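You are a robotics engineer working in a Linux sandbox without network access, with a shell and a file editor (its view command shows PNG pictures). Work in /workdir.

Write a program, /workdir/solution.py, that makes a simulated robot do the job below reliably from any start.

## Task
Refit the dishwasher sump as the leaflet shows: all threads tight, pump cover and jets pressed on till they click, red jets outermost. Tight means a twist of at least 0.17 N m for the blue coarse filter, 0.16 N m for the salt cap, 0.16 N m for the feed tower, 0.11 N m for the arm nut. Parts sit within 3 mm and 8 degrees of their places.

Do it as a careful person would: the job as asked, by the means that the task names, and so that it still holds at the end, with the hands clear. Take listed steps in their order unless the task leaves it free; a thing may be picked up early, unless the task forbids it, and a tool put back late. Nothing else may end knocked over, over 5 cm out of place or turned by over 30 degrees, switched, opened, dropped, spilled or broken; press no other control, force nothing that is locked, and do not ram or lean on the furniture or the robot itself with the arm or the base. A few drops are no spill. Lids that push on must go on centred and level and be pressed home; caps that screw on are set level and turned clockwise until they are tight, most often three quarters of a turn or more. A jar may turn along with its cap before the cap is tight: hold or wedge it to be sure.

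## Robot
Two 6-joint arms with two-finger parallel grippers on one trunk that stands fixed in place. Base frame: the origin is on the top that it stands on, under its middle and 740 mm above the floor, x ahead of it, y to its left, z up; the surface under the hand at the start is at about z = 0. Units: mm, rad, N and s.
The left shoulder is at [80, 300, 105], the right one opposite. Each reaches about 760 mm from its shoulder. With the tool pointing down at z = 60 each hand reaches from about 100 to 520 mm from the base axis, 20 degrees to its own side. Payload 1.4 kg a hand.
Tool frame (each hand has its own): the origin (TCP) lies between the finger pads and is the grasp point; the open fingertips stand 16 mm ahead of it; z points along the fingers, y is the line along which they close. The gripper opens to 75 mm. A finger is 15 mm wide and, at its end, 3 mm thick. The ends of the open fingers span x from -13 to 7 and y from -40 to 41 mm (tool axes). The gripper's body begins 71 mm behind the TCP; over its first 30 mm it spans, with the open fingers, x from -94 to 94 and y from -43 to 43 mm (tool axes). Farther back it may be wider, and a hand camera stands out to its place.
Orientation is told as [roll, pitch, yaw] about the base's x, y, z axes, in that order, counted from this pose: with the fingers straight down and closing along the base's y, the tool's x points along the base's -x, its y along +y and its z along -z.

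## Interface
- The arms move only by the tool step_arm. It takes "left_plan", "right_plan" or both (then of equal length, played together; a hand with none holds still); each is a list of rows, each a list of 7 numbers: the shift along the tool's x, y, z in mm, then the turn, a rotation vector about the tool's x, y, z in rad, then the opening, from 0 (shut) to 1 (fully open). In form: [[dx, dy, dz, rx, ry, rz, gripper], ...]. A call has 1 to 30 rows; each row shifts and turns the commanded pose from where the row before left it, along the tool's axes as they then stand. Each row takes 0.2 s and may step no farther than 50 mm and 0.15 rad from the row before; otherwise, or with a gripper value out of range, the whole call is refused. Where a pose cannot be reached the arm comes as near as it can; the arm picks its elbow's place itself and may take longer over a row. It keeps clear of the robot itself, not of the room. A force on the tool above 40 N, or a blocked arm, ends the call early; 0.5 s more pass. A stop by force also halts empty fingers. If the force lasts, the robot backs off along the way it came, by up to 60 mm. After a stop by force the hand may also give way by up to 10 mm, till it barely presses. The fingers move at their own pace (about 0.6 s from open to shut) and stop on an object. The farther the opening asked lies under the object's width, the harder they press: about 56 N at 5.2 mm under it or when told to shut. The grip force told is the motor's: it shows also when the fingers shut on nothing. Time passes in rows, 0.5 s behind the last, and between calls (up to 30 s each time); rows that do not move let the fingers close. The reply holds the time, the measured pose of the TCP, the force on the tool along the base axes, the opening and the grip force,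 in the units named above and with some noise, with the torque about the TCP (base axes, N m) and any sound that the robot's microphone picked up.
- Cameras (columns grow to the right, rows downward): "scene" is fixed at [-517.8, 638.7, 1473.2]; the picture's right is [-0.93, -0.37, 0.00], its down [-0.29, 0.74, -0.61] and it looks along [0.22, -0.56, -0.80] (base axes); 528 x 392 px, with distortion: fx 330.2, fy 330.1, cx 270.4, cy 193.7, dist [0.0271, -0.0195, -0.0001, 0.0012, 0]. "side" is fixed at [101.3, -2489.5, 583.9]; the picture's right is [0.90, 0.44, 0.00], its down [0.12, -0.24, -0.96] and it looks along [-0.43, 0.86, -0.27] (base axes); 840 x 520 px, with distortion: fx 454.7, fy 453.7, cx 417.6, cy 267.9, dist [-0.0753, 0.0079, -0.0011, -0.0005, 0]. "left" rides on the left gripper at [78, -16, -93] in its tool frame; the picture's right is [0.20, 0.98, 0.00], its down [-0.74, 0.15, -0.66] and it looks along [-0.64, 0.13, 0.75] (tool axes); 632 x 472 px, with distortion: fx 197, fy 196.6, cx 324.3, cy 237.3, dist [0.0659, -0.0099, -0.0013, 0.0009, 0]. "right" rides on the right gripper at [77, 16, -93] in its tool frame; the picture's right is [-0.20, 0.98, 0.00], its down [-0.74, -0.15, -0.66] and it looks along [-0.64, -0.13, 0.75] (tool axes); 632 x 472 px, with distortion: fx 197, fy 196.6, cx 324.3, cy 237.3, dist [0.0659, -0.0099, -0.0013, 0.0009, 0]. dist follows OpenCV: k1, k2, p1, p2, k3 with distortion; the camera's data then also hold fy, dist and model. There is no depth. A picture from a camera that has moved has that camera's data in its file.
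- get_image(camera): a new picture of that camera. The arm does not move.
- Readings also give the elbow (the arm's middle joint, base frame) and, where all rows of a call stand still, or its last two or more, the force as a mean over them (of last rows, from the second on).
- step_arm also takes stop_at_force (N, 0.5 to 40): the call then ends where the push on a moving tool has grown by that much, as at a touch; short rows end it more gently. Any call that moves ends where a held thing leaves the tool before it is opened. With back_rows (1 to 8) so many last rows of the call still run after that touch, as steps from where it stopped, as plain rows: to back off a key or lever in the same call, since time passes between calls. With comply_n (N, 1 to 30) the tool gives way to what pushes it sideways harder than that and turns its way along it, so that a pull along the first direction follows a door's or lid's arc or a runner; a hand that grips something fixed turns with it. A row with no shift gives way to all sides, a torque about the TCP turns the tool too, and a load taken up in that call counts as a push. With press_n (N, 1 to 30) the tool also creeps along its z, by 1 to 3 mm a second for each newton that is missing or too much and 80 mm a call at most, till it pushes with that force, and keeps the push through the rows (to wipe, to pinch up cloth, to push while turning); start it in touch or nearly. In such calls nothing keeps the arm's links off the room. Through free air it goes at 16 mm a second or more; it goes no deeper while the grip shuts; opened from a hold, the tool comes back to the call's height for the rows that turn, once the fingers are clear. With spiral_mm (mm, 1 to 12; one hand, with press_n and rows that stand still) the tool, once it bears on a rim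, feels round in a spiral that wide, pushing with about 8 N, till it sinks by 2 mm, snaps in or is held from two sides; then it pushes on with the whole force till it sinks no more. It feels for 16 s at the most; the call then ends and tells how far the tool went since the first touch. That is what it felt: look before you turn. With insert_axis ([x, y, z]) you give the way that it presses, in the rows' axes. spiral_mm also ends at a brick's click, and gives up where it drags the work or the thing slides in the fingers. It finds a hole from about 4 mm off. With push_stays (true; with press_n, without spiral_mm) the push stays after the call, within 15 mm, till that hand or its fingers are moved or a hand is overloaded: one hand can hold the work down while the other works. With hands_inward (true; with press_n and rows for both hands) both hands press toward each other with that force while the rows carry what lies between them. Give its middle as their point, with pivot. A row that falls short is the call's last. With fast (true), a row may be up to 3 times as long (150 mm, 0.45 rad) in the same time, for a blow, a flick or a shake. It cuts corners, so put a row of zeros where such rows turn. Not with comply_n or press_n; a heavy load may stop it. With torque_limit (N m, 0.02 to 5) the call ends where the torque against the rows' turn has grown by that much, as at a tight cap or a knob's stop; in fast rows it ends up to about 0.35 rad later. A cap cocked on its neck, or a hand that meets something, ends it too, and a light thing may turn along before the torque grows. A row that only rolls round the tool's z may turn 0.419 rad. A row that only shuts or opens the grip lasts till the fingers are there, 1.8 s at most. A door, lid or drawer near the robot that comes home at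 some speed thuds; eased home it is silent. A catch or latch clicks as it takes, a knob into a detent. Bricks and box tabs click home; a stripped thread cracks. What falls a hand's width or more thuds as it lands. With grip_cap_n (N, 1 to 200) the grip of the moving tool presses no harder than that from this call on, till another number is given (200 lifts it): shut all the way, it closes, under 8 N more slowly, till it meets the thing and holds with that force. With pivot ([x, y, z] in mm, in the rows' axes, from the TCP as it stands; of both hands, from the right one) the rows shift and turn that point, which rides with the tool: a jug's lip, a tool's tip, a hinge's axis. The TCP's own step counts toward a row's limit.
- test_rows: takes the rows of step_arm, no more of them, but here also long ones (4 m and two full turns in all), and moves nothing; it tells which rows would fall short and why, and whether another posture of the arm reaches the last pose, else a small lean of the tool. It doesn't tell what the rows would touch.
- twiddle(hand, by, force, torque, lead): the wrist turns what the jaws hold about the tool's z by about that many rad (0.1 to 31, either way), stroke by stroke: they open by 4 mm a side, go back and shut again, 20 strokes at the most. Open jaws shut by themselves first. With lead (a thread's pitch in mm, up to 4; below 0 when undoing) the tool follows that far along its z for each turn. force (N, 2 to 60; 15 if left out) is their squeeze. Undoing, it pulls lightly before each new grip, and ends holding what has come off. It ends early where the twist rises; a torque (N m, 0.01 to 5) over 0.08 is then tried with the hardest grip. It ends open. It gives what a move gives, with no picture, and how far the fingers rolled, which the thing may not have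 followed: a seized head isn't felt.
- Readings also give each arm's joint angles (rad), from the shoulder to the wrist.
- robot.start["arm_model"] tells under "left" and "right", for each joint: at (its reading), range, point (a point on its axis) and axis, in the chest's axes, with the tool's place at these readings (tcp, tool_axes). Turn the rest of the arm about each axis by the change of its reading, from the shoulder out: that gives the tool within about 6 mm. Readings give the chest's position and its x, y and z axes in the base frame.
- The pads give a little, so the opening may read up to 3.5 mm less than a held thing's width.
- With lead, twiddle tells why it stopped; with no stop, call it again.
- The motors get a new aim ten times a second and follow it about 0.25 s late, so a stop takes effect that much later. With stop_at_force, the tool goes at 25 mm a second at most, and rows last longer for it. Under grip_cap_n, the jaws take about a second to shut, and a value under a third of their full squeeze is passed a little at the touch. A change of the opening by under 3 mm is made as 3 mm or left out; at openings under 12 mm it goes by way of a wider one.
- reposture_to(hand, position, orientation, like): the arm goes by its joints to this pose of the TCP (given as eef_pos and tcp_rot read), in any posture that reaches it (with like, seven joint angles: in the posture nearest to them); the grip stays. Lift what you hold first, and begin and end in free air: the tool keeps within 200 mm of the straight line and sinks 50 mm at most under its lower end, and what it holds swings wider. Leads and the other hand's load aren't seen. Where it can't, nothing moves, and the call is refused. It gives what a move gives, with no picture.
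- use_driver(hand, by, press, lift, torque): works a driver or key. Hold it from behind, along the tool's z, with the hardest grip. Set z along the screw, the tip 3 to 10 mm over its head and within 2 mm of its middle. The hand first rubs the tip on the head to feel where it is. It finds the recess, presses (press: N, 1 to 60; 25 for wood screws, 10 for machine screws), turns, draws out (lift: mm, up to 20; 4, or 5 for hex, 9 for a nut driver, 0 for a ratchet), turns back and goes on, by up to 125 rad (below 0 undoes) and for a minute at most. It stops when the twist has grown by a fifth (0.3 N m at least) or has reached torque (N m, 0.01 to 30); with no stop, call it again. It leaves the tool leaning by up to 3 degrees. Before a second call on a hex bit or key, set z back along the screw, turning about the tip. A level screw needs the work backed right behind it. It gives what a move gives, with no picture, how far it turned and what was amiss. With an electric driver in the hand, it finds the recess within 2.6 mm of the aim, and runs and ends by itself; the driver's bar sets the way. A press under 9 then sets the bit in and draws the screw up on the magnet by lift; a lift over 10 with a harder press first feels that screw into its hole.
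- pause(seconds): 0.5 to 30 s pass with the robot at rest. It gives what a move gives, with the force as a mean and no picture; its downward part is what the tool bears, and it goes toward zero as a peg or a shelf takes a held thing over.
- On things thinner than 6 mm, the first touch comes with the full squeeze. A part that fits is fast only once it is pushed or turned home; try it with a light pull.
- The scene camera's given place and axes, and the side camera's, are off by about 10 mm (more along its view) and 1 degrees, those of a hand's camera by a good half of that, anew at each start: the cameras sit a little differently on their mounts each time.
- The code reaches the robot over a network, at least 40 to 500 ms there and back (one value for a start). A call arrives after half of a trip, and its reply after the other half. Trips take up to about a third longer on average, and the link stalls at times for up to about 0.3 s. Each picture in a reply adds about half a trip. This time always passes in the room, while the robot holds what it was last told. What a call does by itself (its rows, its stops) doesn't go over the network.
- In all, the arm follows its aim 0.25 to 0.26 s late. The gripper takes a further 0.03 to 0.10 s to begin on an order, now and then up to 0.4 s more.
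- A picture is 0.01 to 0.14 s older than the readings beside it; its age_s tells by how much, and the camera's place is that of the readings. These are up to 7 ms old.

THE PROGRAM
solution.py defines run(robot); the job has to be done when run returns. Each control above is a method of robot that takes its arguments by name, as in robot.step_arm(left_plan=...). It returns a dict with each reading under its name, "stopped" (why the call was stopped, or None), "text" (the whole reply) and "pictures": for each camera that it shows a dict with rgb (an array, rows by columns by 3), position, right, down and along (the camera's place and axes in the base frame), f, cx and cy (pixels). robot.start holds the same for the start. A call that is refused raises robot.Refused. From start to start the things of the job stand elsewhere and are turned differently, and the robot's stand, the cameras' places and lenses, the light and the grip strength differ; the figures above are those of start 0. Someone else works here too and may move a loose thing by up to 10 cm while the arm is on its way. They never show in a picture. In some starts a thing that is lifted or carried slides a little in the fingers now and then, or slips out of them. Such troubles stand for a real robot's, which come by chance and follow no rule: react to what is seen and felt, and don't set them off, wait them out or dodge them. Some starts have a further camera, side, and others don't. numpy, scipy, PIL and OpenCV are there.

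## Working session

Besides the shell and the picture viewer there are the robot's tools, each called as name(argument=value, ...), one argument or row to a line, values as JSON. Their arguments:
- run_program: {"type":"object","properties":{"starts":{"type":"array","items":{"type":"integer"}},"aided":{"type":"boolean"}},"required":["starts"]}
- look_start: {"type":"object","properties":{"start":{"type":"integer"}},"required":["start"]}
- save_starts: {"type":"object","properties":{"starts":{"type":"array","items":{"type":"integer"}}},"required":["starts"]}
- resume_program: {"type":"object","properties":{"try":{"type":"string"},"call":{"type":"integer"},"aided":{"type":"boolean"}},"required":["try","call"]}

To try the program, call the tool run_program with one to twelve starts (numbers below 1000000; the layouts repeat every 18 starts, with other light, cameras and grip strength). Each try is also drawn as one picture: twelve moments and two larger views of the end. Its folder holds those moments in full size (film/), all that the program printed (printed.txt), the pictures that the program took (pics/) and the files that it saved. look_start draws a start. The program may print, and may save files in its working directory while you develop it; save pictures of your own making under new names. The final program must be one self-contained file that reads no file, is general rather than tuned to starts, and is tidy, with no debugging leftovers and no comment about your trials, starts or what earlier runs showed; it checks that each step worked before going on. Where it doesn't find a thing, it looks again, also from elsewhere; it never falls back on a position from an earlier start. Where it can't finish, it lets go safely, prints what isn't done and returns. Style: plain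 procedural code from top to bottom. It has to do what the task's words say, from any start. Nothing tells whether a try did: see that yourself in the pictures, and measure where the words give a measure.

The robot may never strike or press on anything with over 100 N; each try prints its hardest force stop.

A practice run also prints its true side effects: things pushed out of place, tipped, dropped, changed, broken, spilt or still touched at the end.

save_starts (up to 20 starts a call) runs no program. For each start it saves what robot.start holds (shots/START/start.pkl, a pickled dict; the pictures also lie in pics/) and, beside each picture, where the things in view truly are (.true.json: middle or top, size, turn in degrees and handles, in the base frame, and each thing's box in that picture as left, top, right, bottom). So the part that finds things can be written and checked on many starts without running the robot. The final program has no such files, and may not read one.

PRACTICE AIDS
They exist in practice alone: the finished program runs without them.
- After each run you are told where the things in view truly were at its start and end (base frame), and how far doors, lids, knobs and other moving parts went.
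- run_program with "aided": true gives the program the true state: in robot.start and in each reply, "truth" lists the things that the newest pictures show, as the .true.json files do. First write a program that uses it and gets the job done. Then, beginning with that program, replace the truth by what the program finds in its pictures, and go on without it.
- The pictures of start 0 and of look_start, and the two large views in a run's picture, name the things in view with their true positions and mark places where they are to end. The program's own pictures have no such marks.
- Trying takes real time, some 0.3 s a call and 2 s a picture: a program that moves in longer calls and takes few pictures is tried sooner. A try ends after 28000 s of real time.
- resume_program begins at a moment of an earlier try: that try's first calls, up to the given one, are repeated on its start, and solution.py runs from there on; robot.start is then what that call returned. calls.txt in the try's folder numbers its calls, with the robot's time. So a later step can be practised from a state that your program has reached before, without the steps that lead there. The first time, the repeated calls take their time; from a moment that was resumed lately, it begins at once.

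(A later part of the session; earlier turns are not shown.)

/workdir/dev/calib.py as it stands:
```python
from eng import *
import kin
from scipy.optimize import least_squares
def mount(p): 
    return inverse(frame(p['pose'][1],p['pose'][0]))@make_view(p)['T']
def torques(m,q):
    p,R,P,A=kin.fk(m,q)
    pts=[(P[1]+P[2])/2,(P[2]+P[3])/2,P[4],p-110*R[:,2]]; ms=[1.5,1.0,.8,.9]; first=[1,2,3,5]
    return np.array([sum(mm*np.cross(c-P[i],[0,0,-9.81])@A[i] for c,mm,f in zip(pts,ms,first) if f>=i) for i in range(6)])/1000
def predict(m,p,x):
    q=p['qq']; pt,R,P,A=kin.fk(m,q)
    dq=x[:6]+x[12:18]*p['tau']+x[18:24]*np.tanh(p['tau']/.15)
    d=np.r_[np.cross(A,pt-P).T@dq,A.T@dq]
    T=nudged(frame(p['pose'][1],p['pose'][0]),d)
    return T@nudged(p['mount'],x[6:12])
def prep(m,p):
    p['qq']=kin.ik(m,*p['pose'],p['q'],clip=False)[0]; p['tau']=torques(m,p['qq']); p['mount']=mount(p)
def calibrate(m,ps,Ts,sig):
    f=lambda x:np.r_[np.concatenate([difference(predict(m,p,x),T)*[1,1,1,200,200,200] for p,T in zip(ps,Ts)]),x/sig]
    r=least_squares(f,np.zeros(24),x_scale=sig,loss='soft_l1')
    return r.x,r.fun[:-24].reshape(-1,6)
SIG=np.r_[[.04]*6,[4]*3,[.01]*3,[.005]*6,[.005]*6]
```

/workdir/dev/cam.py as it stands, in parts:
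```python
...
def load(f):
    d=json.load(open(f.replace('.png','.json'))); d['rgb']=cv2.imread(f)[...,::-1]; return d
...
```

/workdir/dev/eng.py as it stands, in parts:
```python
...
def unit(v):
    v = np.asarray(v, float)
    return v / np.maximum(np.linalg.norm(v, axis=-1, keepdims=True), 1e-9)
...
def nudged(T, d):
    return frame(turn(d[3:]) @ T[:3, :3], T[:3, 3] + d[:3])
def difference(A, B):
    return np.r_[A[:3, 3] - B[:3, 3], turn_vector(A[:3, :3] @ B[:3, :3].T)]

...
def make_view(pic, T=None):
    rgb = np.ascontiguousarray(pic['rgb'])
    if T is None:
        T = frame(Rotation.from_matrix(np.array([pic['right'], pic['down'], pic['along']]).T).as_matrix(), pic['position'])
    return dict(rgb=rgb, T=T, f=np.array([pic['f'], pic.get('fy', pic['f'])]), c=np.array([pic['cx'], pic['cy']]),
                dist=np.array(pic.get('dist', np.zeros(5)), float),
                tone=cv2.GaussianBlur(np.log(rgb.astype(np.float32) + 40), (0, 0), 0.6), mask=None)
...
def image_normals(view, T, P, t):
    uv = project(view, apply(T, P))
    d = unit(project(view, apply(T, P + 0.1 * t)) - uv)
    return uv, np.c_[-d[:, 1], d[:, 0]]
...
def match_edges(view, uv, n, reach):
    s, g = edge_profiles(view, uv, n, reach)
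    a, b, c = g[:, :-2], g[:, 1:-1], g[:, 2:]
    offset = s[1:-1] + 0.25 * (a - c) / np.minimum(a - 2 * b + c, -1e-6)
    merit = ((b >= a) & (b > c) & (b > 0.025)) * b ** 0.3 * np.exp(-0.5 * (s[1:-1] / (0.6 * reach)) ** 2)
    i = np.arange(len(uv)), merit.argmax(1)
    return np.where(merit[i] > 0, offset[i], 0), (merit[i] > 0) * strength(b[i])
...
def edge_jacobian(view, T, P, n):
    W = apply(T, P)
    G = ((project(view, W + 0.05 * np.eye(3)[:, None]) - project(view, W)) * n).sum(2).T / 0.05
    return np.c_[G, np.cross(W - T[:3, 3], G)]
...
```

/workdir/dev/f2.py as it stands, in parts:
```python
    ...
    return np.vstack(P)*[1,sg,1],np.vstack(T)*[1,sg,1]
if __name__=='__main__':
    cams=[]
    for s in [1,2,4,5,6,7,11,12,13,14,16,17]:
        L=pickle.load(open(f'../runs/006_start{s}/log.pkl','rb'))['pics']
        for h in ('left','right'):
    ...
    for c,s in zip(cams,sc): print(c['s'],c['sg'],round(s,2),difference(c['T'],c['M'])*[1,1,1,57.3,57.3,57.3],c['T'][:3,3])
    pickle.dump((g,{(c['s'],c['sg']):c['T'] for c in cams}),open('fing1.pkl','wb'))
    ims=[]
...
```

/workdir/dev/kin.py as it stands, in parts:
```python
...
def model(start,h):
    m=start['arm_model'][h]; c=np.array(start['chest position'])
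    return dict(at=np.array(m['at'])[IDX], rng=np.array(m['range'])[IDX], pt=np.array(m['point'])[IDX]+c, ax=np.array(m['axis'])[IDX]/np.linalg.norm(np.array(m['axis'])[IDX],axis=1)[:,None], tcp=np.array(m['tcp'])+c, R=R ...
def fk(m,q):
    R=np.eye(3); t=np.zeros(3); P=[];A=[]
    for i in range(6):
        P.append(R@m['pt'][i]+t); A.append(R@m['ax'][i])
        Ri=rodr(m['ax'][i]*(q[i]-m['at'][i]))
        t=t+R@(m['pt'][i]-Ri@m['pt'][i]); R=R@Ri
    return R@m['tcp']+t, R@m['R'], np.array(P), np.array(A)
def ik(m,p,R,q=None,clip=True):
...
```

View /workdir/tmp/a.png

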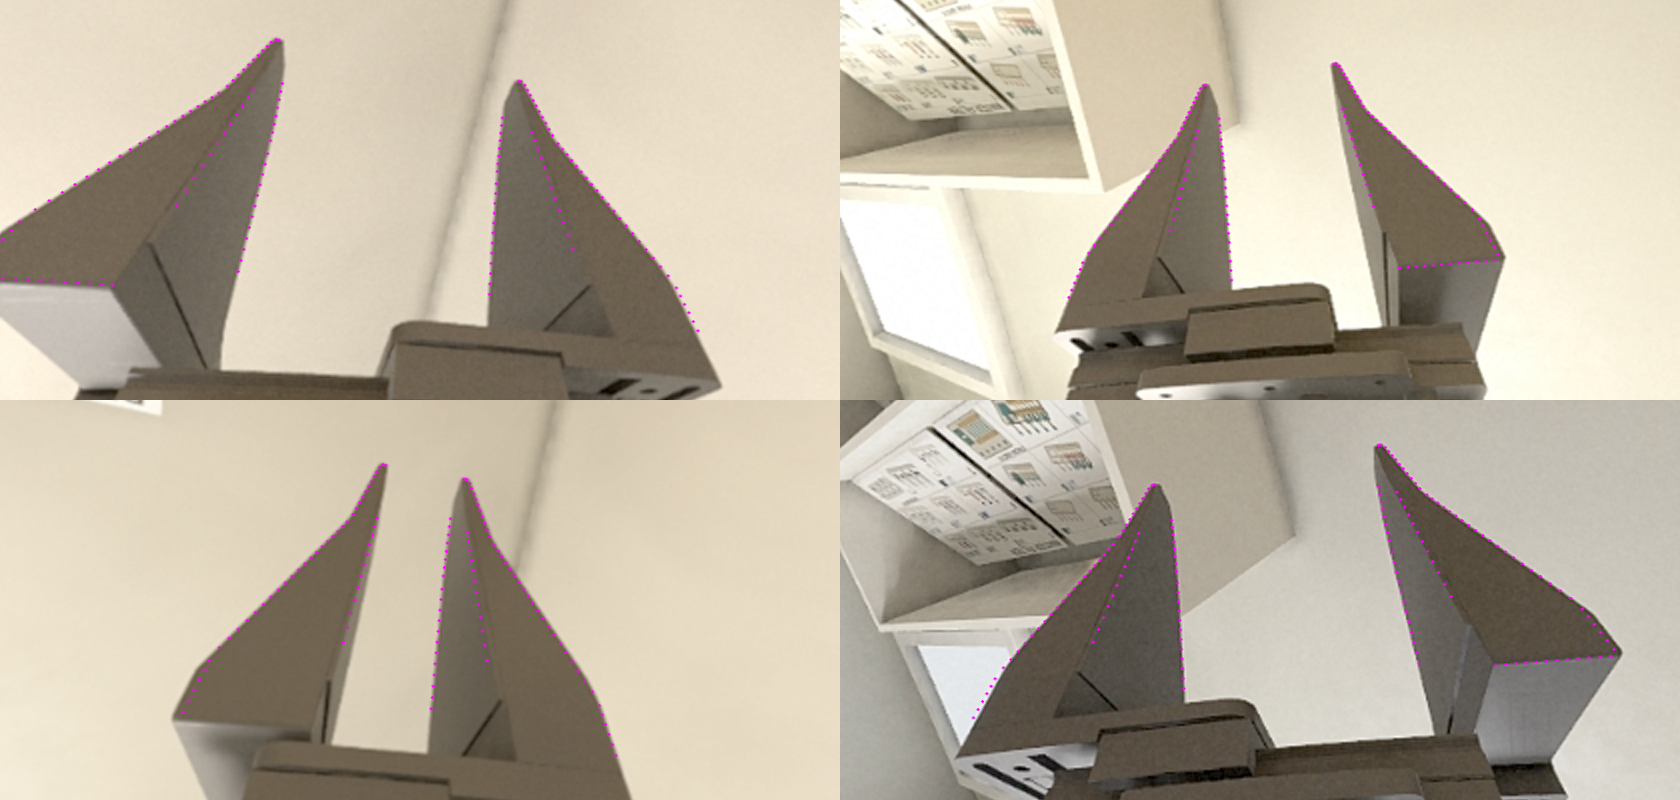

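```bash
cd /workdir/dev; cat > f3.py <<'E'
from calib import *; from sheet import *
np.set_printoptions(precision=2,suppress=True,linewidth=200)
g1,T1=pickle.load(open('fing1.pkl','rb')); x=g1['x']
V0=[[x,2,11.9],[x,6.7,-14],[x,22.9,-52.4],[x,23,-62.7],[x,0,11.9],[x,.2,-10],[x,2.4,-50],[x,3.2,-62.7],[-6,0,11.9],[-21,.4,-5],[-48.9,2.5,-35]]
V=np.array([V0,V0],float)
def pts(V,w,sg):
    P=[];T=[]
    for k,s in enumerate((1,-1)):
        S=[(0,1,10),(1,2,20),(2,3,6)]
        if w>10: S+=[(0,4,2),(5,6,12)]
        if w>60 or (w>10 and s<0): S+=[(8,9,8),(9,10,12)]
        if w>40 and s>0: S+=[(3,7,12)]
        if w>10 and s<0: S+=[(4,8,4)]
        U=(V[k]+[0,w/2,0])*[1,s,1]
        for i,j,n in S:
            a,b=U[i],U[j]; t=(np.arange(n)[:,None]+.7)/(n+.4); P.append(a+t*(b-a)); T.append(np.tile(unit(b-a),(n,1)))
    return np.vstack(P)*[1,sg,1],np.vstack(T)*[1,sg,1]
if __name__=='__main__':
    cams=[]
    for s in [1,2,4,5,6,7,11,12,13,14,16,17]:
        L=pickle.load(open(f'../runs/006_start{s}/log.pkl','rb'))['pics']
        for h in ('left','right'):
            ps=[p for p in L if p['tag']=='fingers' and p['hand']==h]; M=mount(ps[0]); sg=1 if h=='right' else -1
            if (s,sg)==(7,-1): continue
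            cams.append(dict(M=M,T=T1[s,sg],sg=sg,vs=[(make_view(p,M),p['width']) for p in ps],s=s,more=[(make_view(p,M),p['width']) for p in L if p['tag']=='survey' and p['hand']==h]))
    n0=V.size; Vs=V.copy()
    prior=np.array([5.5,5.5,5.5,.01,.01,.01])**-2
    for reach in (3,3,2,2,2,1.5,1.5,1.5,1.5,1.5):
        N=n0+6*len(cams); H=np.zeros((N,N)); b=np.zeros(N); sc=[]
        for ci,c in enumerate(cams):
            rs=[]
            for v,w in c['vs']+c['more'][:2]:
                v['T']=c['T']; P,t=pts(V,w,c['sg']); uv,n=image_normals(v,np.eye(4),P,t)
                r,wt=match_edges(v,uv,n,reach); rs.append(np.sqrt(wt)*np.exp(-.5*(r/.8)**2)); wt=wt/(1+(r/(.4*reach))**2)
                Gd=edge_jacobian(v,np.eye(4),P,n)[:,:3]
                J=np.array([((pts(V+e.reshape(V.shape)*1e-3,w,c['sg'])[0]-P)/1e-3*Gd).sum(1) for e in np.eye(n0)]).T
                J=np.c_[J,-Gd,-np.cross(P-c['T'][:3,3],Gd)]; cols=list(range(n0))+list(range(n0+6*ci,n0+6*ci+6))
                H[np.ix_(cols,cols)]+=(J.T*wt)@J; b[cols]+=J.T@(wt*r)
            sc.append(np.concatenate(rs).mean())
        pr=np.r_[[3.**-2]*n0,np.tile(prior,len(cams))]
        d0=np.r_[(V-Vs).ravel(),np.concatenate([difference(c['T'],c['M']) for c in cams])]
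        d=np.linalg.solve(H+np.diag(pr),b-pr*d0)
        V+=d[:n0].reshape(V.shape)
        for ci,c in enumerate(cams): c['T']=nudged(c['T'],d[n0+6*ci:][:6])
        print(reach,np.mean(sc).round(3))
    print(np.hstack(V))
    for sg in (-1,1):
        D=np.array([difference(c['T'],c['M'])*[1,1,1,57.3,57.3,57.3] for c in cams if c['sg']==sg]); print(sg,D.mean(0),D.std(0))
    pickle.dump((V,{(c['s'],c['sg']):c['T'] for c in cams}),open('fing2.pkl','wb'))
E
python3 f3.py
```

```text
3 0.684
3 0.73
2 0.753
2 0.764
2 0.768
1.5 0.769
1.5 0.769
1.5 0.769
1.5 0.77
1.5 0.771
[[  7.77   2.5   12.44   8.14   1.22  12.09]
 [  7.85   7.25 -14.66   8.62   5.72 -15.02]
 [  8.28  24.18 -56.16   8.32  21.16 -50.78]
 [  8.64  23.92 -64.28   6.6   23.18 -62.42]
 [  7.15   0.28  12.26   5.59   0.06  14.59]
 [  6.95   0.82  -9.96   6.26   1.04  -9.97]
 [  6.95   3.12 -49.96   6.65   3.2  -49.97]
 [  7.63   3.2  -63.56   8.23   3.2  -62.7 ]
 [ -4.75   0.06  10.96  -4.45  -0.15  14.09]
 [-16.15  -0.13  -4.27 -17.88  -0.    -0.77]
 [-46.57   1.99 -37.19 -48.59   2.14 -35.3 ]]
-1 [-1.31  2.22  0.92  0.05  0.1   0.17] [4.57 3.48 7.06 0.53 0.47 0.43]
1 [ 0.8   0.24 -1.3  -0.2  -0.11 -0.06] [5.28 2.28 5.42 0.29 0.41 0.37]
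```

```bash
cd /workdir/dev; cat > k1.py <<'E'
from kin import *
np.set_printoptions(precision=3,suppress=True,linewidth=200)
for s in (0,5,13):
  st=pickle.load(open(f'../shots/{s}/start.pkl','rb'))
  for h in ('left','right'):
    m=model(st,h); p,R,P,A=fk(m,np.array([0,0,0,0,1.57,0.]))
    if s==0: print(h,'at',m['at'],'rng',m['rng'].ravel()); print(np.c_[P,A]); print(p); print(R)
    else: print(s,h,P[0],P[2],P[4],p,st['chest position'],st['chest axes'])
print(st.keys())
E
python3 k1.py
```

```text
left at [0.009 0.433 1.315 1.406 1.563 0.009] rng [-2.583  3.019 -1.536  2.059  0.035  3.054 -1.536  1.536  0.035  3.107 -2.059  2.059]
[[ 60.    300.1    64.      0.      0.     -1.   ]
 [ 80.001 300.088 104.9    -0.      1.      0.   ]
 [ 80.038 300.031 368.923  -0.      1.      0.   ]
 [ 19.997 300.096 613.878  -0.      1.     -0.   ]
 [-19.492 300.057 687.96   -1.     -0.      0.   ]
 [ 20.044 300.118 723.189  -0.      0.001  -1.   ]]
[ 63.999 299.975 854.191]
[[ 1.    -0.     0.   ]
 [ 0.     1.    -0.001]
 [-0.     0.001  1.   ]]
right at [0.008 0.445 1.285 1.43  1.566 0.01 ] rng [-2.583  3.019 -1.536  2.059  0.035  3.054 -1.536  1.536  0.035  3.107 -2.059  2.059]
[[  60.    -299.9     64.       0.       0.       1.   ]
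 [  80.001 -299.854  104.9     -0.       1.       0.   ]
 [  79.994 -299.828  368.894   -0.       1.       0.   ]
 [  19.936 -299.865  613.889   -0.       1.       0.   ]
 [ -19.563 -299.86   687.912    1.       0.       0.   ]
 [  19.928 -299.877  723.206    0.       0.001    1.   ]]
[  63.945 -299.74   854.197]
[[ 1.     0.     0.   ]
 [-0.     1.     0.001]
 [-0.    -0.001  1.   ]]
5 left [ 60.  300.2  64.1] [ 79.985 300.148 368.993] [-19.544 300.223 688.047] [ 63.933 300.013 854.271] [0.0, 0.2, 105.0] [[1.0, 0.0, 0.0], [0.0, 1.0, 0.0], [0.0, 0.0, 1.0]]
5 right [  60.  -299.8   64.1] [  79.999 -299.736  369.041] [ -19.424 -299.792  688.108] [  63.994 -299.629  854.336] [0.0, 0.2, 105.0] [[1.0, 0.0, 0.0], [0.0, 1.0, 0.0], [0.0, 0.0, 1.0]]
13 left [ 60.  300.2  64.2] [ 79.959 300.185 369.136] [-19.508 300.189 688.166] [ 63.908 300.085 854.42 ] [-0.0, 0.2, 105.1] [[1.0, 0.0, 0.0], [0.0, 1.0, 0.0], [0.0, 0.0, 1.0]]
13 right [  60.  -299.8   64.2] [  79.952 -299.748  369.098] [ -19.625 -299.799  688.055] [  63.893 -299.666  854.384] [-0.0, 0.2, 105.1] [[1.0, 0.0, 0.0], [0.0, 1.0, 0.0], [0.0, 0.0, 1.0]]
dict_keys(['stopped', 'text', 't', 'left_eef_pos', 'left_tcp_rot', 'left_wrist_force', 'left_ft_torque', 'left_gripper_width', 'left_grip_force', 'left_joint angles', 'left_elbow', 'right_eef_pos', 'right_tcp_rot', 'right_wrist_force', 'right_ft_torque', 'right_gripper_width', 'right_grip_force', 'right_joint angles', 'right_elbow', 'chest position', 'chest axes', 'pictures', 'arm_model'])
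```

```bash
cd /workdir/dev; cat > k2.py <<'E'
from calib import *
np.set_printoptions(precision=2,suppress=True,linewidth=200)
for s in [1,2,4,5,6,7,11]:
  D=pickle.load(open(f'../runs/006_start{s}/log.pkl','rb'))
  for h in ('left','right'):
    m=D['m'][h]; prev=m['at']; X=[]
    for x in [x for x in D['moves'] if x['h']==h]:
        q=kin.ik(m,*x['meas'],x['q'],clip=False)[0]; c=kin.ik(m,*x['cmd'],q,clip=False)[0]
        X.append((c-q,q-prev,torques(m,q))); prev=q
    lag,dq,tau=[np.array(a) for a in zip(*X)]; o=[]
    for j in range(6):
        k=(np.abs(dq[:,j])>.02)&(np.abs(lag[:,j])<.05)
        if k.sum()<4: o.append('--'); continue
        A=np.c_[np.sign(dq[k,j]),tau[k,j] if 0<j<4 else 0*tau[k,j],np.ones(k.sum())]; c=np.linalg.lstsq(A,lag[k,j]*1e3,rcond=None)[0]
        o.append('%5.1f %5.1f %5.1f (%3.1f)'%(*c,(lag[k,j]*1e3-A@c).std()))
    print(s,h[0],' | '.join(o))
print(np.c_[lag*1e3,dq*10][:25])
E
python3 k2.py
```

```text
Traceback (most recent call last):
  File "/workdir/dev/k2.py", line 4, in <module>
    D=pickle.load(open(f'../runs/006_start{s}/log.pkl','rb'))
      ^^^^^^
NameError: name 'pickle' is not defined. Did you forget to import 'pickle'?
```

```bash
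cd /workdir/dev; sed -i '1a import pickle' k2.py; python3 k2.py
```

```text
1 l   5.3   0.0   2.5 (5.0) |  10.8  -0.5   1.8 (4.1) |  11.6  -1.4   9.7 (4.5) |   6.5   1.2  -0.7 (3.1) | -- | --
1 r   4.2   0.0   2.1 (5.3) |  11.8  -0.4   6.7 (5.7) |  11.2   4.7 -33.6 (6.0) |   7.1  -4.6   3.3 (4.9) | -- | --
2 l   6.1   0.0  -1.2 (5.9) |  10.6  -0.2   5.8 (4.2) |  11.7   5.3 -35.7 (4.0) |   9.7   0.3  -0.6 (3.2) | -- | --
2 r   6.0   0.0   0.1 (2.9) |  12.3  -0.2   1.0 (4.4) |  12.3   3.3 -17.6 (6.0) |   9.7   4.5  -3.1 (4.1) | -- | --
4 l   7.4   0.0   0.5 (3.7) |  11.6  -0.1   0.0 (3.7) |  13.1   2.0 -13.0 (4.4) |   9.6   3.9  -2.7 (3.6) | -- | --
4 r   6.2   0.0  -1.1 (2.9) |  12.0   0.3  -1.0 (4.6) |  15.5  -7.1  40.4 (5.6) |   7.2   0.5  -1.5 (4.4) | -- | --
5 l   5.7   0.0  -0.7 (2.1) |  10.6  -0.3   1.5 (3.4) |   9.9   0.2   0.9 (6.2) |   8.2   1.1  -1.6 (3.7) | -- | --
5 r   5.3   0.0   0.0 (4.3) |  13.1   0.0   4.6 (4.2) |  14.7  -0.8  -2.9 (5.4) |   9.6   2.5   0.4 (4.8) | -- | --
6 l   5.5   0.0   1.2 (4.3) |  12.2  -0.2   3.5 (3.9) |  11.7  -0.4   0.8 (5.7) |   8.8  -1.7   0.6 (4.2) | -- | --
6 r   6.2   0.0  -0.5 (4.1) |  10.9   0.1   2.2 (4.0) |  11.5   2.9 -18.1 (4.8) |   8.5   2.5  -3.1 (3.3) | -- | --
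7 l   4.1   0.0   0.1 (13.8) |  12.3  -1.1   5.0 (5.8) |   9.8  -2.4  18.5 (13.2) |   5.3  -5.6  -0.0 (12.7) | -- | --
7 r   7.5   0.0   0.9 (4.4) |  11.6  -0.4   2.2 (4.5) |   9.0   5.0 -27.7 (6.9) |   7.7   2.1  -2.2 (4.0) | -- | --
11 l   2.6   0.0   0.2 (5.2) |  13.3  -0.6   8.7 (4.4) |  12.7   1.5 -13.6 (4.4) |   6.1  -5.9   2.8 (3.9) | -- | --
11 r   5.6   0.0  -1.8 (5.6) |  10.9  -0.0   2.5 (4.3) |  13.5   0.6  -4.8 (3.7) |   8.8  -1.3  -0.7 (3.7) | -- | --
[[  1.59 -15.03  16.79 -12.22   4.11  -5.47   0.04  -1.66   1.12  -1.27   0.02  -0.05]
 [ -3.61  -2.58 -18.46  17.89  -7.62  -7.26  -7.92  -3.03   0.01   1.2    0.12   0.02]
 [  1.36  -1.51  -9.6    4.02   1.99   5.66   7.8   -0.01  -0.09   0.14  -0.1   -0.13]
 [  0.94  12.32 -20.02   4.6    5.25   0.72   6.98  -0.14   0.1   -0.01  -0.03   0.05]
 [  3.72 -10.18  10.9    6.29  -2.85   7.5    4.33  -0.41   3.03   0.77   0.08  -0.07]
 [-16.58  -7.51   9.16   0.09  -7.05 -18.81  -8.51  -1.59   1.7   -0.06   0.04   0.27]
 [ -0.38   2.14  -0.47   0.19  -9.02 -10.11  -9.76  -0.1    0.1    0.     0.02  -0.09]
 [ -5.95  -1.57  -8.06 -19.56 -10.64   0.84   3.54  -4.13  -0.12  -5.91   0.02  -0.11]
 [  2.36  10.85 -11.45   5.79   3.43  -2.09  -0.08   4.27  -1.5    4.74  -0.14   0.03]
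 [ -0.68  -7.3   18.3  -12.59  -2.59  -1.04   0.03  -2.66   3.64  -3.53   0.06  -0.01]
 [ 13.05  -5.46  15.4    3.46   2.9    8.24   0.75  -1.76   0.71   0.9   -0.06  -0.09]
 [  4.45  12.95 -13.19   5.22   2.01   0.98   0.09   4.63  -0.56   1.26   0.01   0.07]
 [-10.31  -8.79   8.39  -5.23  -5.81  -5.05   0.15  -4.59   0.63  -1.17   0.08   0.06]
 [  2.36  14.18 -18.67  -7.14  -1.98  -3.54   0.85   9.85  -7.97  -1.82  -0.04  -0.02]
 [  3.45  18.16 -14.98   7.24  -2.16  -0.94  -0.01   3.66  -4.     3.61   0.    -0.03]
 [  2.76 -13.19  13.98 -11.35  -0.85   0.3    0.01  -3.38   3.67  -3.57  -0.01  -0.01]
 [  4.9   -9.52  13.62  -7.67  -2.03  -0.03   0.4   -5.23   5.56  -0.4    0.01   0.  ]
 [ -0.84  20.64 -21.47  10.78  -4.03  -1.76   0.06   4.49  -2.88   3.5    0.02   0.02]
 [  0.28  -3.99   6.55 -13.14  -1.32  -0.58  -0.01  -4.54   2.95  -3.44  -0.03  -0.01]
 [ -1.46  -7.02  15.04   5.39   0.29   0.5    2.39  -2.39   1.55   0.61  -0.02  -0.01]
 [ -1.06  17.49 -13.39   6.87  -5.    -0.    -0.     4.55  -1.76   2.46   0.05   0.  ]
 [ -1.28  -9.45   9.26  -8.4   -2.11  -0.22   0.    -4.53   1.81  -2.33  -0.03   0.  ]
 [ -0.89  10.01 -19.15  -1.49  -3.68  -3.06   0.66   2.15  -1.28  -0.84   0.02   0.03]
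 [ -1.52   7.66  -9.94   6.23  -7.01  -2.1    0.01   4.81  -3.29   3.57   0.03  -0.01]
 [  1.4  -10.49  13.11 -11.2    0.43  -2.78  -0.03  -4.6    2.97  -3.47  -0.07   0.01]]
```

```bash
mkdir -p /workdir/src; cd /workdir/src; cat > a_geometry.py <<'E'
import types

import cv2
import numpy as np
from scipy.spatial.transform import Rotation

# ---------------------------------------------------------------- frames

EX, EY, UP = np.eye(3)
Record = types.SimpleNamespace


def unit(v):
    v = np.asarray(v, float)
    return v / np.maximum(np.linalg.norm(v, axis=-1, keepdims=True), 1e-9)


def norm(v):
    return np.linalg.norm(v, axis=-1)


def turn(w):
    return cv2.Rodrigues(np.asarray(w, float))[0]


def turns(axis, angles):
    """Rotations about a coordinate axis (0, 1 or 2), one for each angle."""
    c, s = np.cos(angles), np.sin(angles)
    i, j = (axis + 1) % 3, (axis + 2) % 3
    R = np.zeros(np.shape(angles) + (3, 3))
    R[..., axis, axis], R[..., i, i], R[..., j, j], R[..., j, i], R[..., i, j] = 1, c, c, s, -s
    return R


def turn_vector(R):
    return Rotation.from_matrix(R).as_rotvec()


def frame(R=np.eye(3), p=(0, 0, 0)):
    R, p = np.asarray(R, float), np.asarray(p, float)
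    T = np.zeros(np.broadcast_shapes(R.shape[:-2], p.shape[:-1]) + (4, 4))
    T[..., :3, :3], T[..., :3, 3], T[..., 3, 3] = R, p, 1
    return T


def inverse(T):
    R = np.swapaxes(T[..., :3, :3], -1, -2)
    return frame(R, -(R @ T[..., :3, 3:])[..., 0])


def apply(T, points):
    points = np.asarray(points, float)
    if T.ndim == 2:
        return points @ T[:3, :3].T + T[:3, 3]
    return points @ np.swapaxes(T[..., :3, :3], -1, -2) + T[..., None, :3, 3]


def shifted(T, d):
    return frame(T[..., :3, :3], T[..., :3, 3] + d)


def nudged(T, d):
    return frame(turn(d[3:]) @ T[:3, :3], T[:3, 3] + d[:3])


def difference(A, B):
    return np.r_[A[:3, 3] - B[:3, 3], turn_vector(A[:3, :3] @ B[:3, :3].T)]


def swung(T, centre, w):
    """The frame turned by the rotation vector w about a point."""
    R = turn(w)
    return frame(R @ T[:3, :3], centre + R @ (T[:3, 3] - centre))


def aligning(a, b):
    """The least rotation vector that takes direction a to direction b."""
    c = np.cross(a, b)
    return unit(c if norm(c) > 1e-9 else np.cross(a, (0.6, 0.8, 0))) * np.arctan2(norm(c), np.dot(a, b))


def angle_between(a, b):
    return float(np.arctan2(norm(np.cross(a, b)), np.dot(a, b)))


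# ---------------------------------------------------------------- arm kinematics

SHOULDER, UPPER_ARM, FOREARM, FOREARM_BEND, WRIST = (20., 104.9), 264., 252.24, 0.2402, 74.05
HAND = np.array([44., 0., 166.2])
JOINT_LOW = np.array([-2.5, -1.5, 0.45, -1.536, -1.535, -2.059])
JOINT_HIGH = np.array([2.5, 2.059, 3.0, 1.536, 1.535, 2.059])


def forward(base, q):
    """Tool frame, joint points and joint axes for joint angles (the last axis of q)."""
    yaw = turns(2, q[..., 0])
    out, side = yaw[..., 0], yaw[..., 1]

    def link(length, angle):
        return length * (np.sin(angle)[..., None] * out + np.cos(angle)[..., None] * UP)

    pitch = q[..., 1] + q[..., 2] + q[..., 3]
    shoulder = base + SHOULDER[0] * out + SHOULDER[1] * UP
    elbow = shoulder + link(UPPER_ARM, q[..., 1])
    wrist = elbow + link(FOREARM, q[..., 1] + q[..., 2] - FOREARM_BEND)
    centre = wrist + link(WRIST, pitch)
    carrier = yaw @ turns(1, pitch)
    R = carrier @ turns(0, q[..., 4]) @ turns(2, q[..., 5])
    points = np.stack([base + 0 * out, shoulder, elbow, wrist, centre, centre], -2)
    axes = np.stack([UP + 0 * out, side, side, side, carrier[..., 0], R[..., 2]], -2)
    return frame(R, centre + R @ HAND), points, axes


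def joints_for(base, T):
    """Joint angles for tool frames; beyond the arm's length the elbow angle leaves its range."""
    centre = T[..., :3, 3] - T[..., :3, :3] @ HAND - base
    yaw = np.arctan2(centre[..., 1], centre[..., 0])
    M = turns(2, -yaw) @ T[..., :3, :3]
    pitch = np.arctan2(M[..., 0, 2], M[..., 2, 2]) % (2 * np.pi)
    r = np.hypot(centre[..., 0], centre[..., 1]) - SHOULDER[0] - WRIST * np.sin(pitch)
    z = centre[..., 2] - SHOULDER[1] - WRIST * np.cos(pitch)
    bend = np.arccos(np.clip((r * r + z * z - UPPER_ARM ** 2 - FOREARM ** 2) / (2 * UPPER_ARM * FOREARM), -1, 1))
    lift = np.arctan2(r, z) - np.arctan2(FOREARM * np.sin(bend), UPPER_ARM + FOREARM * np.cos(bend))
    return np.stack([yaw, lift, bend + FOREARM_BEND, pitch - lift - bend - FOREARM_BEND,
                     -np.arcsin(M[..., 1, 2].clip(-1, 1)), np.arctan2(M[..., 1, 0], M[..., 1, 1])], -1)


def joint_room(q):
    """How far, in rad, the joint nearest to a limit is from it."""
    return np.minimum(q - JOINT_LOW, JOINT_HIGH - q).min(-1)


def tool_frame(p, heading, pitch):
    """A tool that points down, leaning its tip outward along the heading by the pitch."""
    return frame(turns(2, heading) @ turns(1, np.pi - np.asarray(pitch)), p)
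E
cat > /workdir/solution.py <<'E'
import sys; sys.path.insert(0,'/workdir/src')
from a_geometry import *
import pickle
np.set_printoptions(precision=1,suppress=True,linewidth=200)
def run(robot):
    h='left'; base=np.array([60,300.1,0]); S=Record(r=robot.start); log=[]
    def read(): return frame(Rotation.from_euler('xyz',S.r[h+'_tcp_rot']).as_matrix()@np.diag([-1,1,-1.]),S.r[h+'_eef_pos'])
    S.c=read()
    def go(Ts,tag='',**k):
        rows=[]
        for T in Ts:
            D=inverse(S.c)@T; rows.append([*map(float,D[:3,3]),*map(float,turn_vector(D[:3,:3])),0.]); S.c=T
        S.r=robot.step_arm(left_plan=rows,**k)
        log.append((tag,S.c,read(),S.r['left_wrist_force'],S.r['left_ft_torque'],S.r['t'],S.r['stopped'],S.r['text']))
    def to(q,n=1,tag='',**k):
        q0=joints_for(base,S.c); go([forward(base,q0+(q-q0)*(i+1)/n)[0] for i in range(n)],tag,**k)
    q=joints_for(base,tool_frame([300,480,110],.6,.3))
    to(q,10)
    for i in range(3): to(q,1,'still')
    s=np.array([1,1,-1,1,1,1.])
    for i in list(range(1,16))+list(range(14,-16,-1)): to(q+s*i*.003,1,'ramp')
    for d in (.02,-.02,.02,-.02,.05,-.05,.05,-.05):
        to(q+s*d,1,'jump'); 
    for d in (.05,-.05,.05,-.05):
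        to(q+s*d,5,'slow'); 
    S.r=robot.pause(seconds=5); to(q-s*.05,1,'still')
    T=tool_frame([300,520,45],.7,.3); to(joints_for(base,T),8)
    go([shifted(T,[0,0,-5*i]) for i in range(1,14)],'touch',stop_at_force=6)
    go([S.c],'still'); go([S.c]*3,'still')
    go([shifted(S.c,[0,0,10])],'up'); go([shifted(S.c,[0,0,10])],'up')
    go([S.c]*8,'press',press_n=8)
    go([S.c],'still'); go([S.c]*3,'still')
    go([shifted(S.c,[0,0,10])],'up'); go([shifted(S.c,[0,0,10])],'up')
    go([shifted(S.c,[0,0,-5*i]) for i in range(1,7)],'plain')
    for i in range(4): go([shifted(S.c,[0,0,-3])],'plain')
    go([shifted(S.c,[0,0,25*i]) for i in range(1,4)],'up')
    pickle.dump(log,open('log.pkl','wb'))
E
```

```text
(no output)
```

run_program(
  starts=[0],
  aided=true,
)

```text
start 0: the program ran to its end; ended at 83 s after 80 calls; force stops 0; side effects: none; picture: runs/007_start0/film.png
truly, at the start (base frame, mm): pump impeller middle [161.0, -72.0, 14.0], turned -9.0 degrees; flat sieve middle [433.0, 245.0, 19.0], turned -90.0 degrees; fine filter middle [470.0, 400.0, 32.0], turned 94.0 degrees; salt strainer middle [317.0, -173.0, 24.0], turned 37.0 degrees; spray arm middle [246.0, 10.0, 24.0], turned -90.0 degrees; pump cover middle [283.0, -309.0, 28.0], turned 149.0 degrees; blue coarse filter middle [325.0, 415.0, 37.0], turned -168.0 degrees; salt cap middle [392.0, -378.0, 27.0], turned -151.0 degrees; feed tower middle [318.0, 303.0, 28.0], turned 155.0 degrees; arm nut middle [179.0, 157.0, 10.0], turned 12.0 degrees; red jet middle [482.0, -201.0, 20.0], turned -147.0 degrees; green jet middle [449.0, -273.0, 20.0], turned 165.0 degrees; green jet middle [324.0, -235.0, 20.0], turned -23.0 degrees; red jet middle [529.0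, -340.0, 9.0], turned -134.0 degrees; dishwasher sump middle [400.0, 10.0, 32.0], turned -90.0 degrees; red tea towel middle [366.0, -581.0, 25.0], its own corners [[510.0, -597.0, 1.0], [363.0, -517.0, 3.0], [269.0, -660.0, 1.0], [381.0, -652.0, 1.0]], 21% lying open
truly, at the end (base frame, mm): pump impeller middle [161.0, -72.0, 14.0], turned -9.0 degrees; flat sieve middle [433.0, 245.0, 19.0], turned -90.0 degrees; fine filter middle [470.0, 400.0, 32.0], turned 94.0 degrees; salt strainer middle [317.0, -173.0, 24.0], turned 37.0 degrees; spray arm middle [246.0, 10.0, 24.0], turned -90.0 degrees; pump cover middle [283.0, -309.0, 28.0], turned 149.0 degrees; blue coarse filter middle [325.0, 415.0, 37.0], turned -168.0 degrees; salt cap middle [392.0, -378.0, 27.0], turned -151.0 degrees; feed tower middle [318.0, 303.0, 28.0], turned 155.0 degrees; arm nut middle [179.0, 157.0, 10.0], turned 12.0 degrees; red jet middle [482.0, -201.0, 20.0], turned -147.0 degrees; green jet middle [449.0, -273.0, 20.0], turned 165.0 degrees; green jet middle [324.0, -235.0, 20.0], turned -23.0 degrees; red jet middle [529.0, -340.0, 9.0], turned -134.0 degrees; red tea towel middle [366.0, -581.0, 25.0], its own corners [[510.0, -597.0, 1.0], [363.0, -517.0, 3.0], [269.0, -660.0, 1.0], [381.0, -652.0, 1.0]], 21% lying open; dishwasher sump middle [400.0, 10.0, 32.0], turned -90.0 degrees
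```

```bash
cd /workdir/dev; cat > k3.py <<'E'
import sys; sys.path.insert(0,'/workdir/src')
from a_geometry import *
import pickle
np.set_printoptions(precision=1,suppress=True,linewidth=200)
L=pickle.load(open('../runs/007_start0/log.pkl','rb')); b=np.array([60,300.1,0]); q0=joints_for(b,L[0][1]); s=np.array([1,1,-1,1,1,1.])
for i,(tag,c,r,F,T,t,st,text) in enumerate(L):
    qc,qr=joints_for(b,c),joints_for(b,r)
    if i<62:
        if tag!='ramp' or i%2: print(tag,round((qc-q0)[0]*1e3),((qr-q0)*s*1e3).round().astype(int),F,T,t)
    else: print(tag,c[:3,3],r[:3,3],F,t,st,[l for l in text.split('\n') if not l.startswith(('t:','left_','right_','chest'))])
E
python3 k3.py
```

```text
 0 [-7 11 12 15 -9 -3] [2.1, 0.8, 0.5] [0.0, 0.07, -0.01] 2.6
still 0 [-5 11 11 14 -8 -2] [1.1, 0.5, 1.0] [-0.01, 0.05, 0.01] 3.4
still 0 [-5 11 11 14 -8 -2] [1.6, 1.3, 1.1] [0.02, 0.02, 0.01] 4.3
still 0 [-4 10 11 15 -8 -2] [1.5, 0.0, 0.9] [0.03, 0.03, 0.0] 5.1
ramp 6 [ 1  9 10 14 -3 -1] [0.9, -0.7, 0.4] [0.01, 0.0, 0.04] 6.9
ramp 12 [ 8  9  9 13  6 11] [0.2, -0.7, 0.4] [-0.04, 0.02, 0.05] 8.5
ramp 18 [11  9  9 13 10 11] [-0.2, -1.3, -0.3] [-0.01, -0.02, 0.02] 10.2
ramp 24 [19 20 14 19 19 13] [-1.1, -1.0, -0.9] [0.03, 0.04, -0.01] 11.8
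ramp 30 [22 20 13 18 22 22] [-0.5, -1.4, 0.1] [0.03, 0.04, -0.02] 13.4
ramp 36 [25 27 23 26 25 28] [0.1, -0.8, -0.1] [0.04, 0.02, 0.01] 15.1
ramp 42 [36 37 30 34 36 32] [-1.7, -2.1, -1.1] [0.0, -0.02, 0.0] 16.7
ramp 42 [37 36 29 32 36 32] [-0.4, -0.8, -0.3] [0.0, 0.02, -0.02] 18.4
ramp 36 [32 37 30 33 35 34] [-0.5, -0.6, -0.9] [0.02, 0.0, 0.01] 20.0
ramp 30 [32 37 30 33 35 34] [0.5, 0.7, 0.1] [0.02, -0.02, -0.05] 21.7
ramp 24 [28 36 30 32 31 32] [0.2, 0.7, 0.2] [-0.04, 0.02, 0.0] 23.3
ramp 18 [27 28 22 22 29 24] [1.4, 1.6, 1.4] [-0.04, -0.03, -0.03] 24.9
ramp 12 [13 24 22 23 19 16] [-1.0, 0.4, 0.1] [-0.01, -0.01, 0.02] 26.6
ramp 6 [13 14 12 13 18  9] [0.7, 0.8, 1.0] [-0.01, -0.01, -0.02] 28.2
ramp 0 [ 5 13 12 14  9  8] [1.1, 1.0, 1.0] [-0.01, 0.05, 0.0] 29.9
ramp -6 [-1  7  5  3  6 -3] [0.6, 1.2, 0.9] [-0.07, -0.01, -0.04] 31.5
ramp -12 [-8  2 -2 -1 -6 -5] [0.7, 0.9, 0.4] [-0.04, 0.03, -0.01] 33.1
ramp -18 [ -8  -7  -9  -7  -5 -12] [1.2, 1.3, -0.2] [-0.05, 0.04, -0.04] 34.8
ramp -24 [-17  -9 -15 -17 -15 -15] [1.0, 1.3, 0.8] [0.0, -0.01, -0.02] 36.4
ramp -30 [-21 -18 -26 -29 -21 -22] [1.3, 2.4, 0.5] [-0.01, 0.0, -0.03] 38.2
ramp -36 [-32 -19 -24 -27 -31 -32] [1.8, 1.7, 1.2] [-0.03, 0.05, -0.07] 39.9
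ramp -42 [-38 -29 -35 -37 -34 -36] [1.0, -0.1, 0.1] [0.01, 0.02, -0.05] 41.5
jump 20 [12 12  1  1 14 15] [-1.4, -1.4, -1.3] [0.03, -0.02, 0.07] 43.1
jump -20 [-15  -6 -10 -16 -13 -14] [1.6, 2.0, 1.3] [-0.03, 0.02, -0.04] 43.9
jump 20 [16 14  4  7 15 15] [-1.7, -2.2, -1.2] [0.0, -0.02, 0.04] 44.8
jump -20 [-10  -7 -15 -21  -8 -12] [2.0, 0.7, 0.3] [-0.01, -0.01, -0.02] 45.7
jump 50 [46 44 32 32 45 46] [-1.3, -1.0, -0.6] [0.01, 0.03, 0.03] 46.5
jump -50 [-39 -38 -44 -45 -41 -43] [1.2, 2.5, 1.1] [-0.02, 0.01, -0.05] 47.3
jump 50 [48 31 19 32 49 43] [-1.0, -1.1, -2.4] [0.05, -0.02, 0.03] 48.1
jump -50 [-36 -44 -40 -41 -38 -39] [0.9, 1.0, 0.5] [-0.04, 0.03, -0.03] 49.0
slow 50 [44 44 41 42 41 46] [-1.4, -1.3, -0.3] [0.04, 0.0, -0.01] 50.7
slow -50 [-41 -36 -33 -32 -41 -43] [0.4, 1.4, 1.3] [-0.03, 0.01, -0.04] 52.3
slow 50 [48 42 33 35 48 50] [0.1, -1.6, -1.4] [0.05, 0.01, -0.01] 53.9
slow -50 [-47 -42 -47 -49 -46 -48] [1.4, 1.9, 0.9] [-0.05, -0.01, -0.01] 55.6
still -50 [-47 -43 -49 -50 -45 -47] [0.1, 0.9, 1.4] [0.0, 0.04, 0.01] 62.0
 [300. 520.  45.] [300.6 520.4  48.3] [-0.2, -0.9, 0.7] 64.2 None ["left joints allow a turn about the tool's z of: [2.094, -2.094]"]
touch [300. 520. -20.] [301.6 522.2  14.7] [-0.6, -1.5, 0.1] 66.7 stopped in row 9 (left hand): the force on the tool changed by as much as was asked; the commanded pose now lies on the row's line, as far along as the tool got ["left joints allow a turn about the tool's z of: [2.094, -2.094]", "stopped in row 9 (left hand): the force on the tool changed by as much as was asked; the commanded pose now lies on the row's line, as far along as the tool got"]
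still [300. 520. -20.] [301.7 522.1  14.8] [0.6, -0.8, -0.1] 67.6 None ["left joints allow a turn about the tool's z of: [2.094, -2.094]"]
still [300. 520. -20.] [301.7 522.1  14.8] [0.4, -0.1, 0.5] 68.8 None ["left joints allow a turn about the tool's z of: [2.094, -2.094]"]
up [300. 520. -10.] [297.3 518.2  17.5] [1.3, -0.2, -1.1] 69.6 None ["left joints allow a turn about the tool's z of: [2.094, -2.094]"]
up [300. 520.   0.] [297.9 518.6  29.1] [-0.4, -1.0, -1.3] 70.4 None ["left joints allow a turn about the tool's z of: [2.094, -2.094]"]
press [300. 520.   0.] [306.8 526.3  14.6] [-0.5, -1.7, 2.5] 72.7 None ["left joints allow a turn about the tool's z of: [2.094, -2.094]"]
still [300. 520.   0.] [306.4 526.7  14.7] [-0.2, -0.6, 2.5] 73.5 None ["left joints allow a turn about the tool's z of: [2.094, -2.094]"]
still [300. 520.   0.] [306.4 526.7  14.7] [0.3, -0.6, 3.2] 74.7 None ["left joints allow a turn about the tool's z of: [2.094, -2.094]"]
up [300. 520.  10.] [305.4 525.6  14.9] [-0.4, 0.0, -1.1] 75.5 None ["left joints allow a turn about the tool's z of: [2.094, -2.094]"]
up [300. 520.  20.] [303.4 523.9  22.1] [-0.6, 0.2, -1.8] 76.3 None ["left joints allow a turn about the tool's z of: [2.094, -2.094]"]
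plain [300. 520. -10.] [306.2 526.3  14. ] [-1.8, -0.9, 9.7] 78.2 None ["left joints allow a turn about the tool's z of: [2.094, -2.094]"]
plain [300. 520. -13.] [306.2 526.3  13.9] [-1.4, -0.9, 14.5] 79.0 None ["left joints allow a turn about the tool's z of: [2.094, -2.094]"]
plain [300. 520. -16.] [305.8 526.7  13.6] [-2.1, -2.6, 15.5] 79.8 None ["left joints allow a turn about the tool's z of: [2.094, -2.094]"]
plain [300. 520. -19.] [306.  526.4  13.5] [-2.7, -2.3, 16.5] 80.6 None ["left joints allow a turn about the tool's z of: [2.094, -2.094]"]
plain [300. 520. -22.] [306.2 526.7  13.4] [-4.3, -3.2, 19.4] 81.5 None ["left joints allow a turn about the tool's z of: [2.094, -2.094]"]
up [300. 520.  53.] [305.9 524.7  54.8] [0.3, 0.3, -0.6] 82.7 None ["left joints allow a turn about the tool's z of: [2.094, -2.094]"]
```

```bash
cd /workdir/dev
cat > l1.py <<'E'
import json,glob,numpy as np,pickle,os
sh={'pump impeller':'imp','flat sieve':'sv','fine filter':'ff','salt strainer':'str','spray arm':'arm','pump cover':'cov','blue coarse filter':'bl','salt cap':'cap','feed tower':'tw','arm nut':'nut','red jet':'R','green jet':'G','yellow bearing ring':'ring'}
A={}
for s in range(18):
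    th={}
    for f in glob.glob(f'../shots/{s}/pics/*.true.json'):
        for t in json.load(open(f))['things']: th[t['name'],tuple(t['centre'])]=t
    if os.path.exists(f'../runs/006_start{s}/things.pkl'):
        for t in pickle.load(open(f'../runs/006_start{s}/things.pkl','rb')):
            if not any(k[0]==t['name'] and np.linalg.norm(np.subtract(k[1],t['centre']))<6 for k in th): th[t['name'],tuple(t['centre'])]=t
    A[s]=list(th.values())
    su=[t for t in A[s] if t['name']=='dishwasher sump'][0]['centre']
    print(s,'S%d,%d'%tuple(su[:2]),' '.join('%s%d,%d%s'%(sh[t['name']],*t['centre'][:2],'/%d'%t['tilt'] if t['tilt']>3 else '') for t in sorted(A[s],key=lambda t:t['name']) if t['name'] in sh and 'ring' not in t['name']))
pickle.dump(A,open('layouts.pkl','wb'))
E
python3 l1.py
```

```text
0 S400,10 nut179,157 bl325,415 tw318,303/91 ff470,400 sv433,245 G449,-273 G324,-235 cov283,-309 imp161,-72 R482,-201 R529,-340/180 cap392,-378 str317,-173 arm246,10
1 S400,-40 nut195,244 bl322,345 tw335,194/91 ff475,325 sv433,195 G491,-470 G434,-440 cov222,-213 imp201,-411/27 R386,-218 R382,-426 cap455,-359 str343,-255 arm148,-7
2 S400,160 nut181,375 bl323,541 tw356,422/91 ff409,556 sv457,384 G461,-196 G306,-180 cov194,-142/15 imp172,42 R497,-106 R389,-16 cap442,-273/16 str301,-32 arm246,160
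3 S400,60 nut280,345 bl488,473 tw347,349/91 ff355,427 sv457,352 G419,-218 G306,-320 cov188,-228/13 imp242,-329 R415,-136 R412,-368 cap479,-262 str362,-157 arm186,78
4 S400,60 nut152,355 bl292,372 tw464,452/87 ff354,471 sv433,295 G432,-329 G495,-369/90 cov227,-273 imp238,-107 R530,-158/134 R482,-253 cap322,-280 str375,-127 arm245,97
5 S400,160 nut162,392 bl377,517 tw532,716/91 ff515,441/24 sv341,406 G523,-206/134 G298,-76 cov272,-220 imp172,-58 R458,-14 R392,-139 cap426,-273/16 str343,-55 arm219,177
6 S400,60 nut223,247 bl420,446 tw327,281/91 ff330,525/90 sv433,295 G409,-182 G388,-411/90 cov273,-188 imp156,-79 R493,-130 R441,-342 cap296,-312 str343,-155 arm246,60
7 S400,60 nut148,312 bl294,459 tw502,470/80 ff403,390 sv433,295 G401,-170 G298,-175 cov172,-84 imp162,85 R456,-105 R410,-378/134 cap479,-350 str399,-123 arm246,60
8 S400,-40 nut194,211 bl343,351 tw333,215 ff473,318 sv433,195 G485,-388 cov248,-25 imp154,20 R428,-210 R483,-324 cap326,-355 str373,-219 arm166,-316
9 S400,60 bl326,473 tw333,315 ff436,492/21 sv432,308 G348,-209 G411,-251 cov251,-193 imp171,58 R492,-158 R404,-298 cap507,-357/15 str348,-116 arm246,60Traceback (most recent call last):
  File "/workdir/dev/l1.py", line 12, in <module>
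    su=[t for t in A[s] if t['name']=='dishwasher sump'][0]['centre']
       ~~~~~~~~~~~~~~~~~~~~~~~~~~~~~~~~~~~~~~~~~~~~~~~~~^^^
IndexError: list index out of range
```

```bash
cd /workdir/dev; sed -i "s/su=\[t for t in A\[s\] if t\['name'\]=='dishwasher sump'\]\[0\]\['centre'\]/su=([t['centre'] for t in A[s] if t['name']=='dishwasher sump']+[[0,0]])[0]/" l1.py; python3 l1.py | tail -8
```

```text
10 S0,0 nut182,459 bl462,396 tw343,475/91 ff327,572 sv445,534 G477,-269 G353,-252 cov279,-157 imp150,-11 R514,-42 R377,-209 cap437,-201 str313,-36 arm230,127
11 S400,10 nut251,356 bl332,401 tw418,417/91 ff438,355 sv433,245 G501,-372 G355,-245 cov229,-345 imp249,-175 R392,-170 R297,-272 cap360,-336 str343,-205 arm203,67/17
12 S400,160 nut170,335 bl301,487 tw333,415 ff358,622/90 sv433,395 G343,-143 G413,-86 cov218,-155 imp177,23 R451,-48 R313,-218 cap509,-234/24 str343,-55 arm246,160
13 S350,-40 nut125,241 bl356,295 tw265,385/80 ff417,393/20 sv383,195 G349,-261 G443,-287 cov117,-167 imp150,-410/26 R398,-230 R425,-443 cap295,-331 str286,-232 arm196,-40
14 S400,110 nut198,356/23 bl393,569/82 tw295,435/91 ff494,446 sv433,345 G396,-297 G532,-308/134 cov162,-203 imp177,9 R412,-86 R515,-233/90 cap424,-206 str479,-79 arm246,110
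15 S0,0 nut194,382 bl345,581/82 tw320,457/91 ff440,488 sv433,345 G400,-254 cov168,-132 R404,-102 R515,-117/90 cap409,-175 str350,-93 arm246,110
16 S400,260 nut176,508 bl403,705/82 tw331,593/91 ff521,641/18 sv433,495 G482,2 G407,-168 cov194,-74/16 imp203,-3/32 R521,49/90 R416,-101 cap344,-11 str450,64 arm217,317
17 S400,260 nut171,590 bl437,704/82 tw364,678/80 ff337,604 sv433,495 G404,-52 G515,-74 cov188,-79/13 imp252,22 R471,71 R427,-155 cap290,-105 str356,43 arm204,225/23
```

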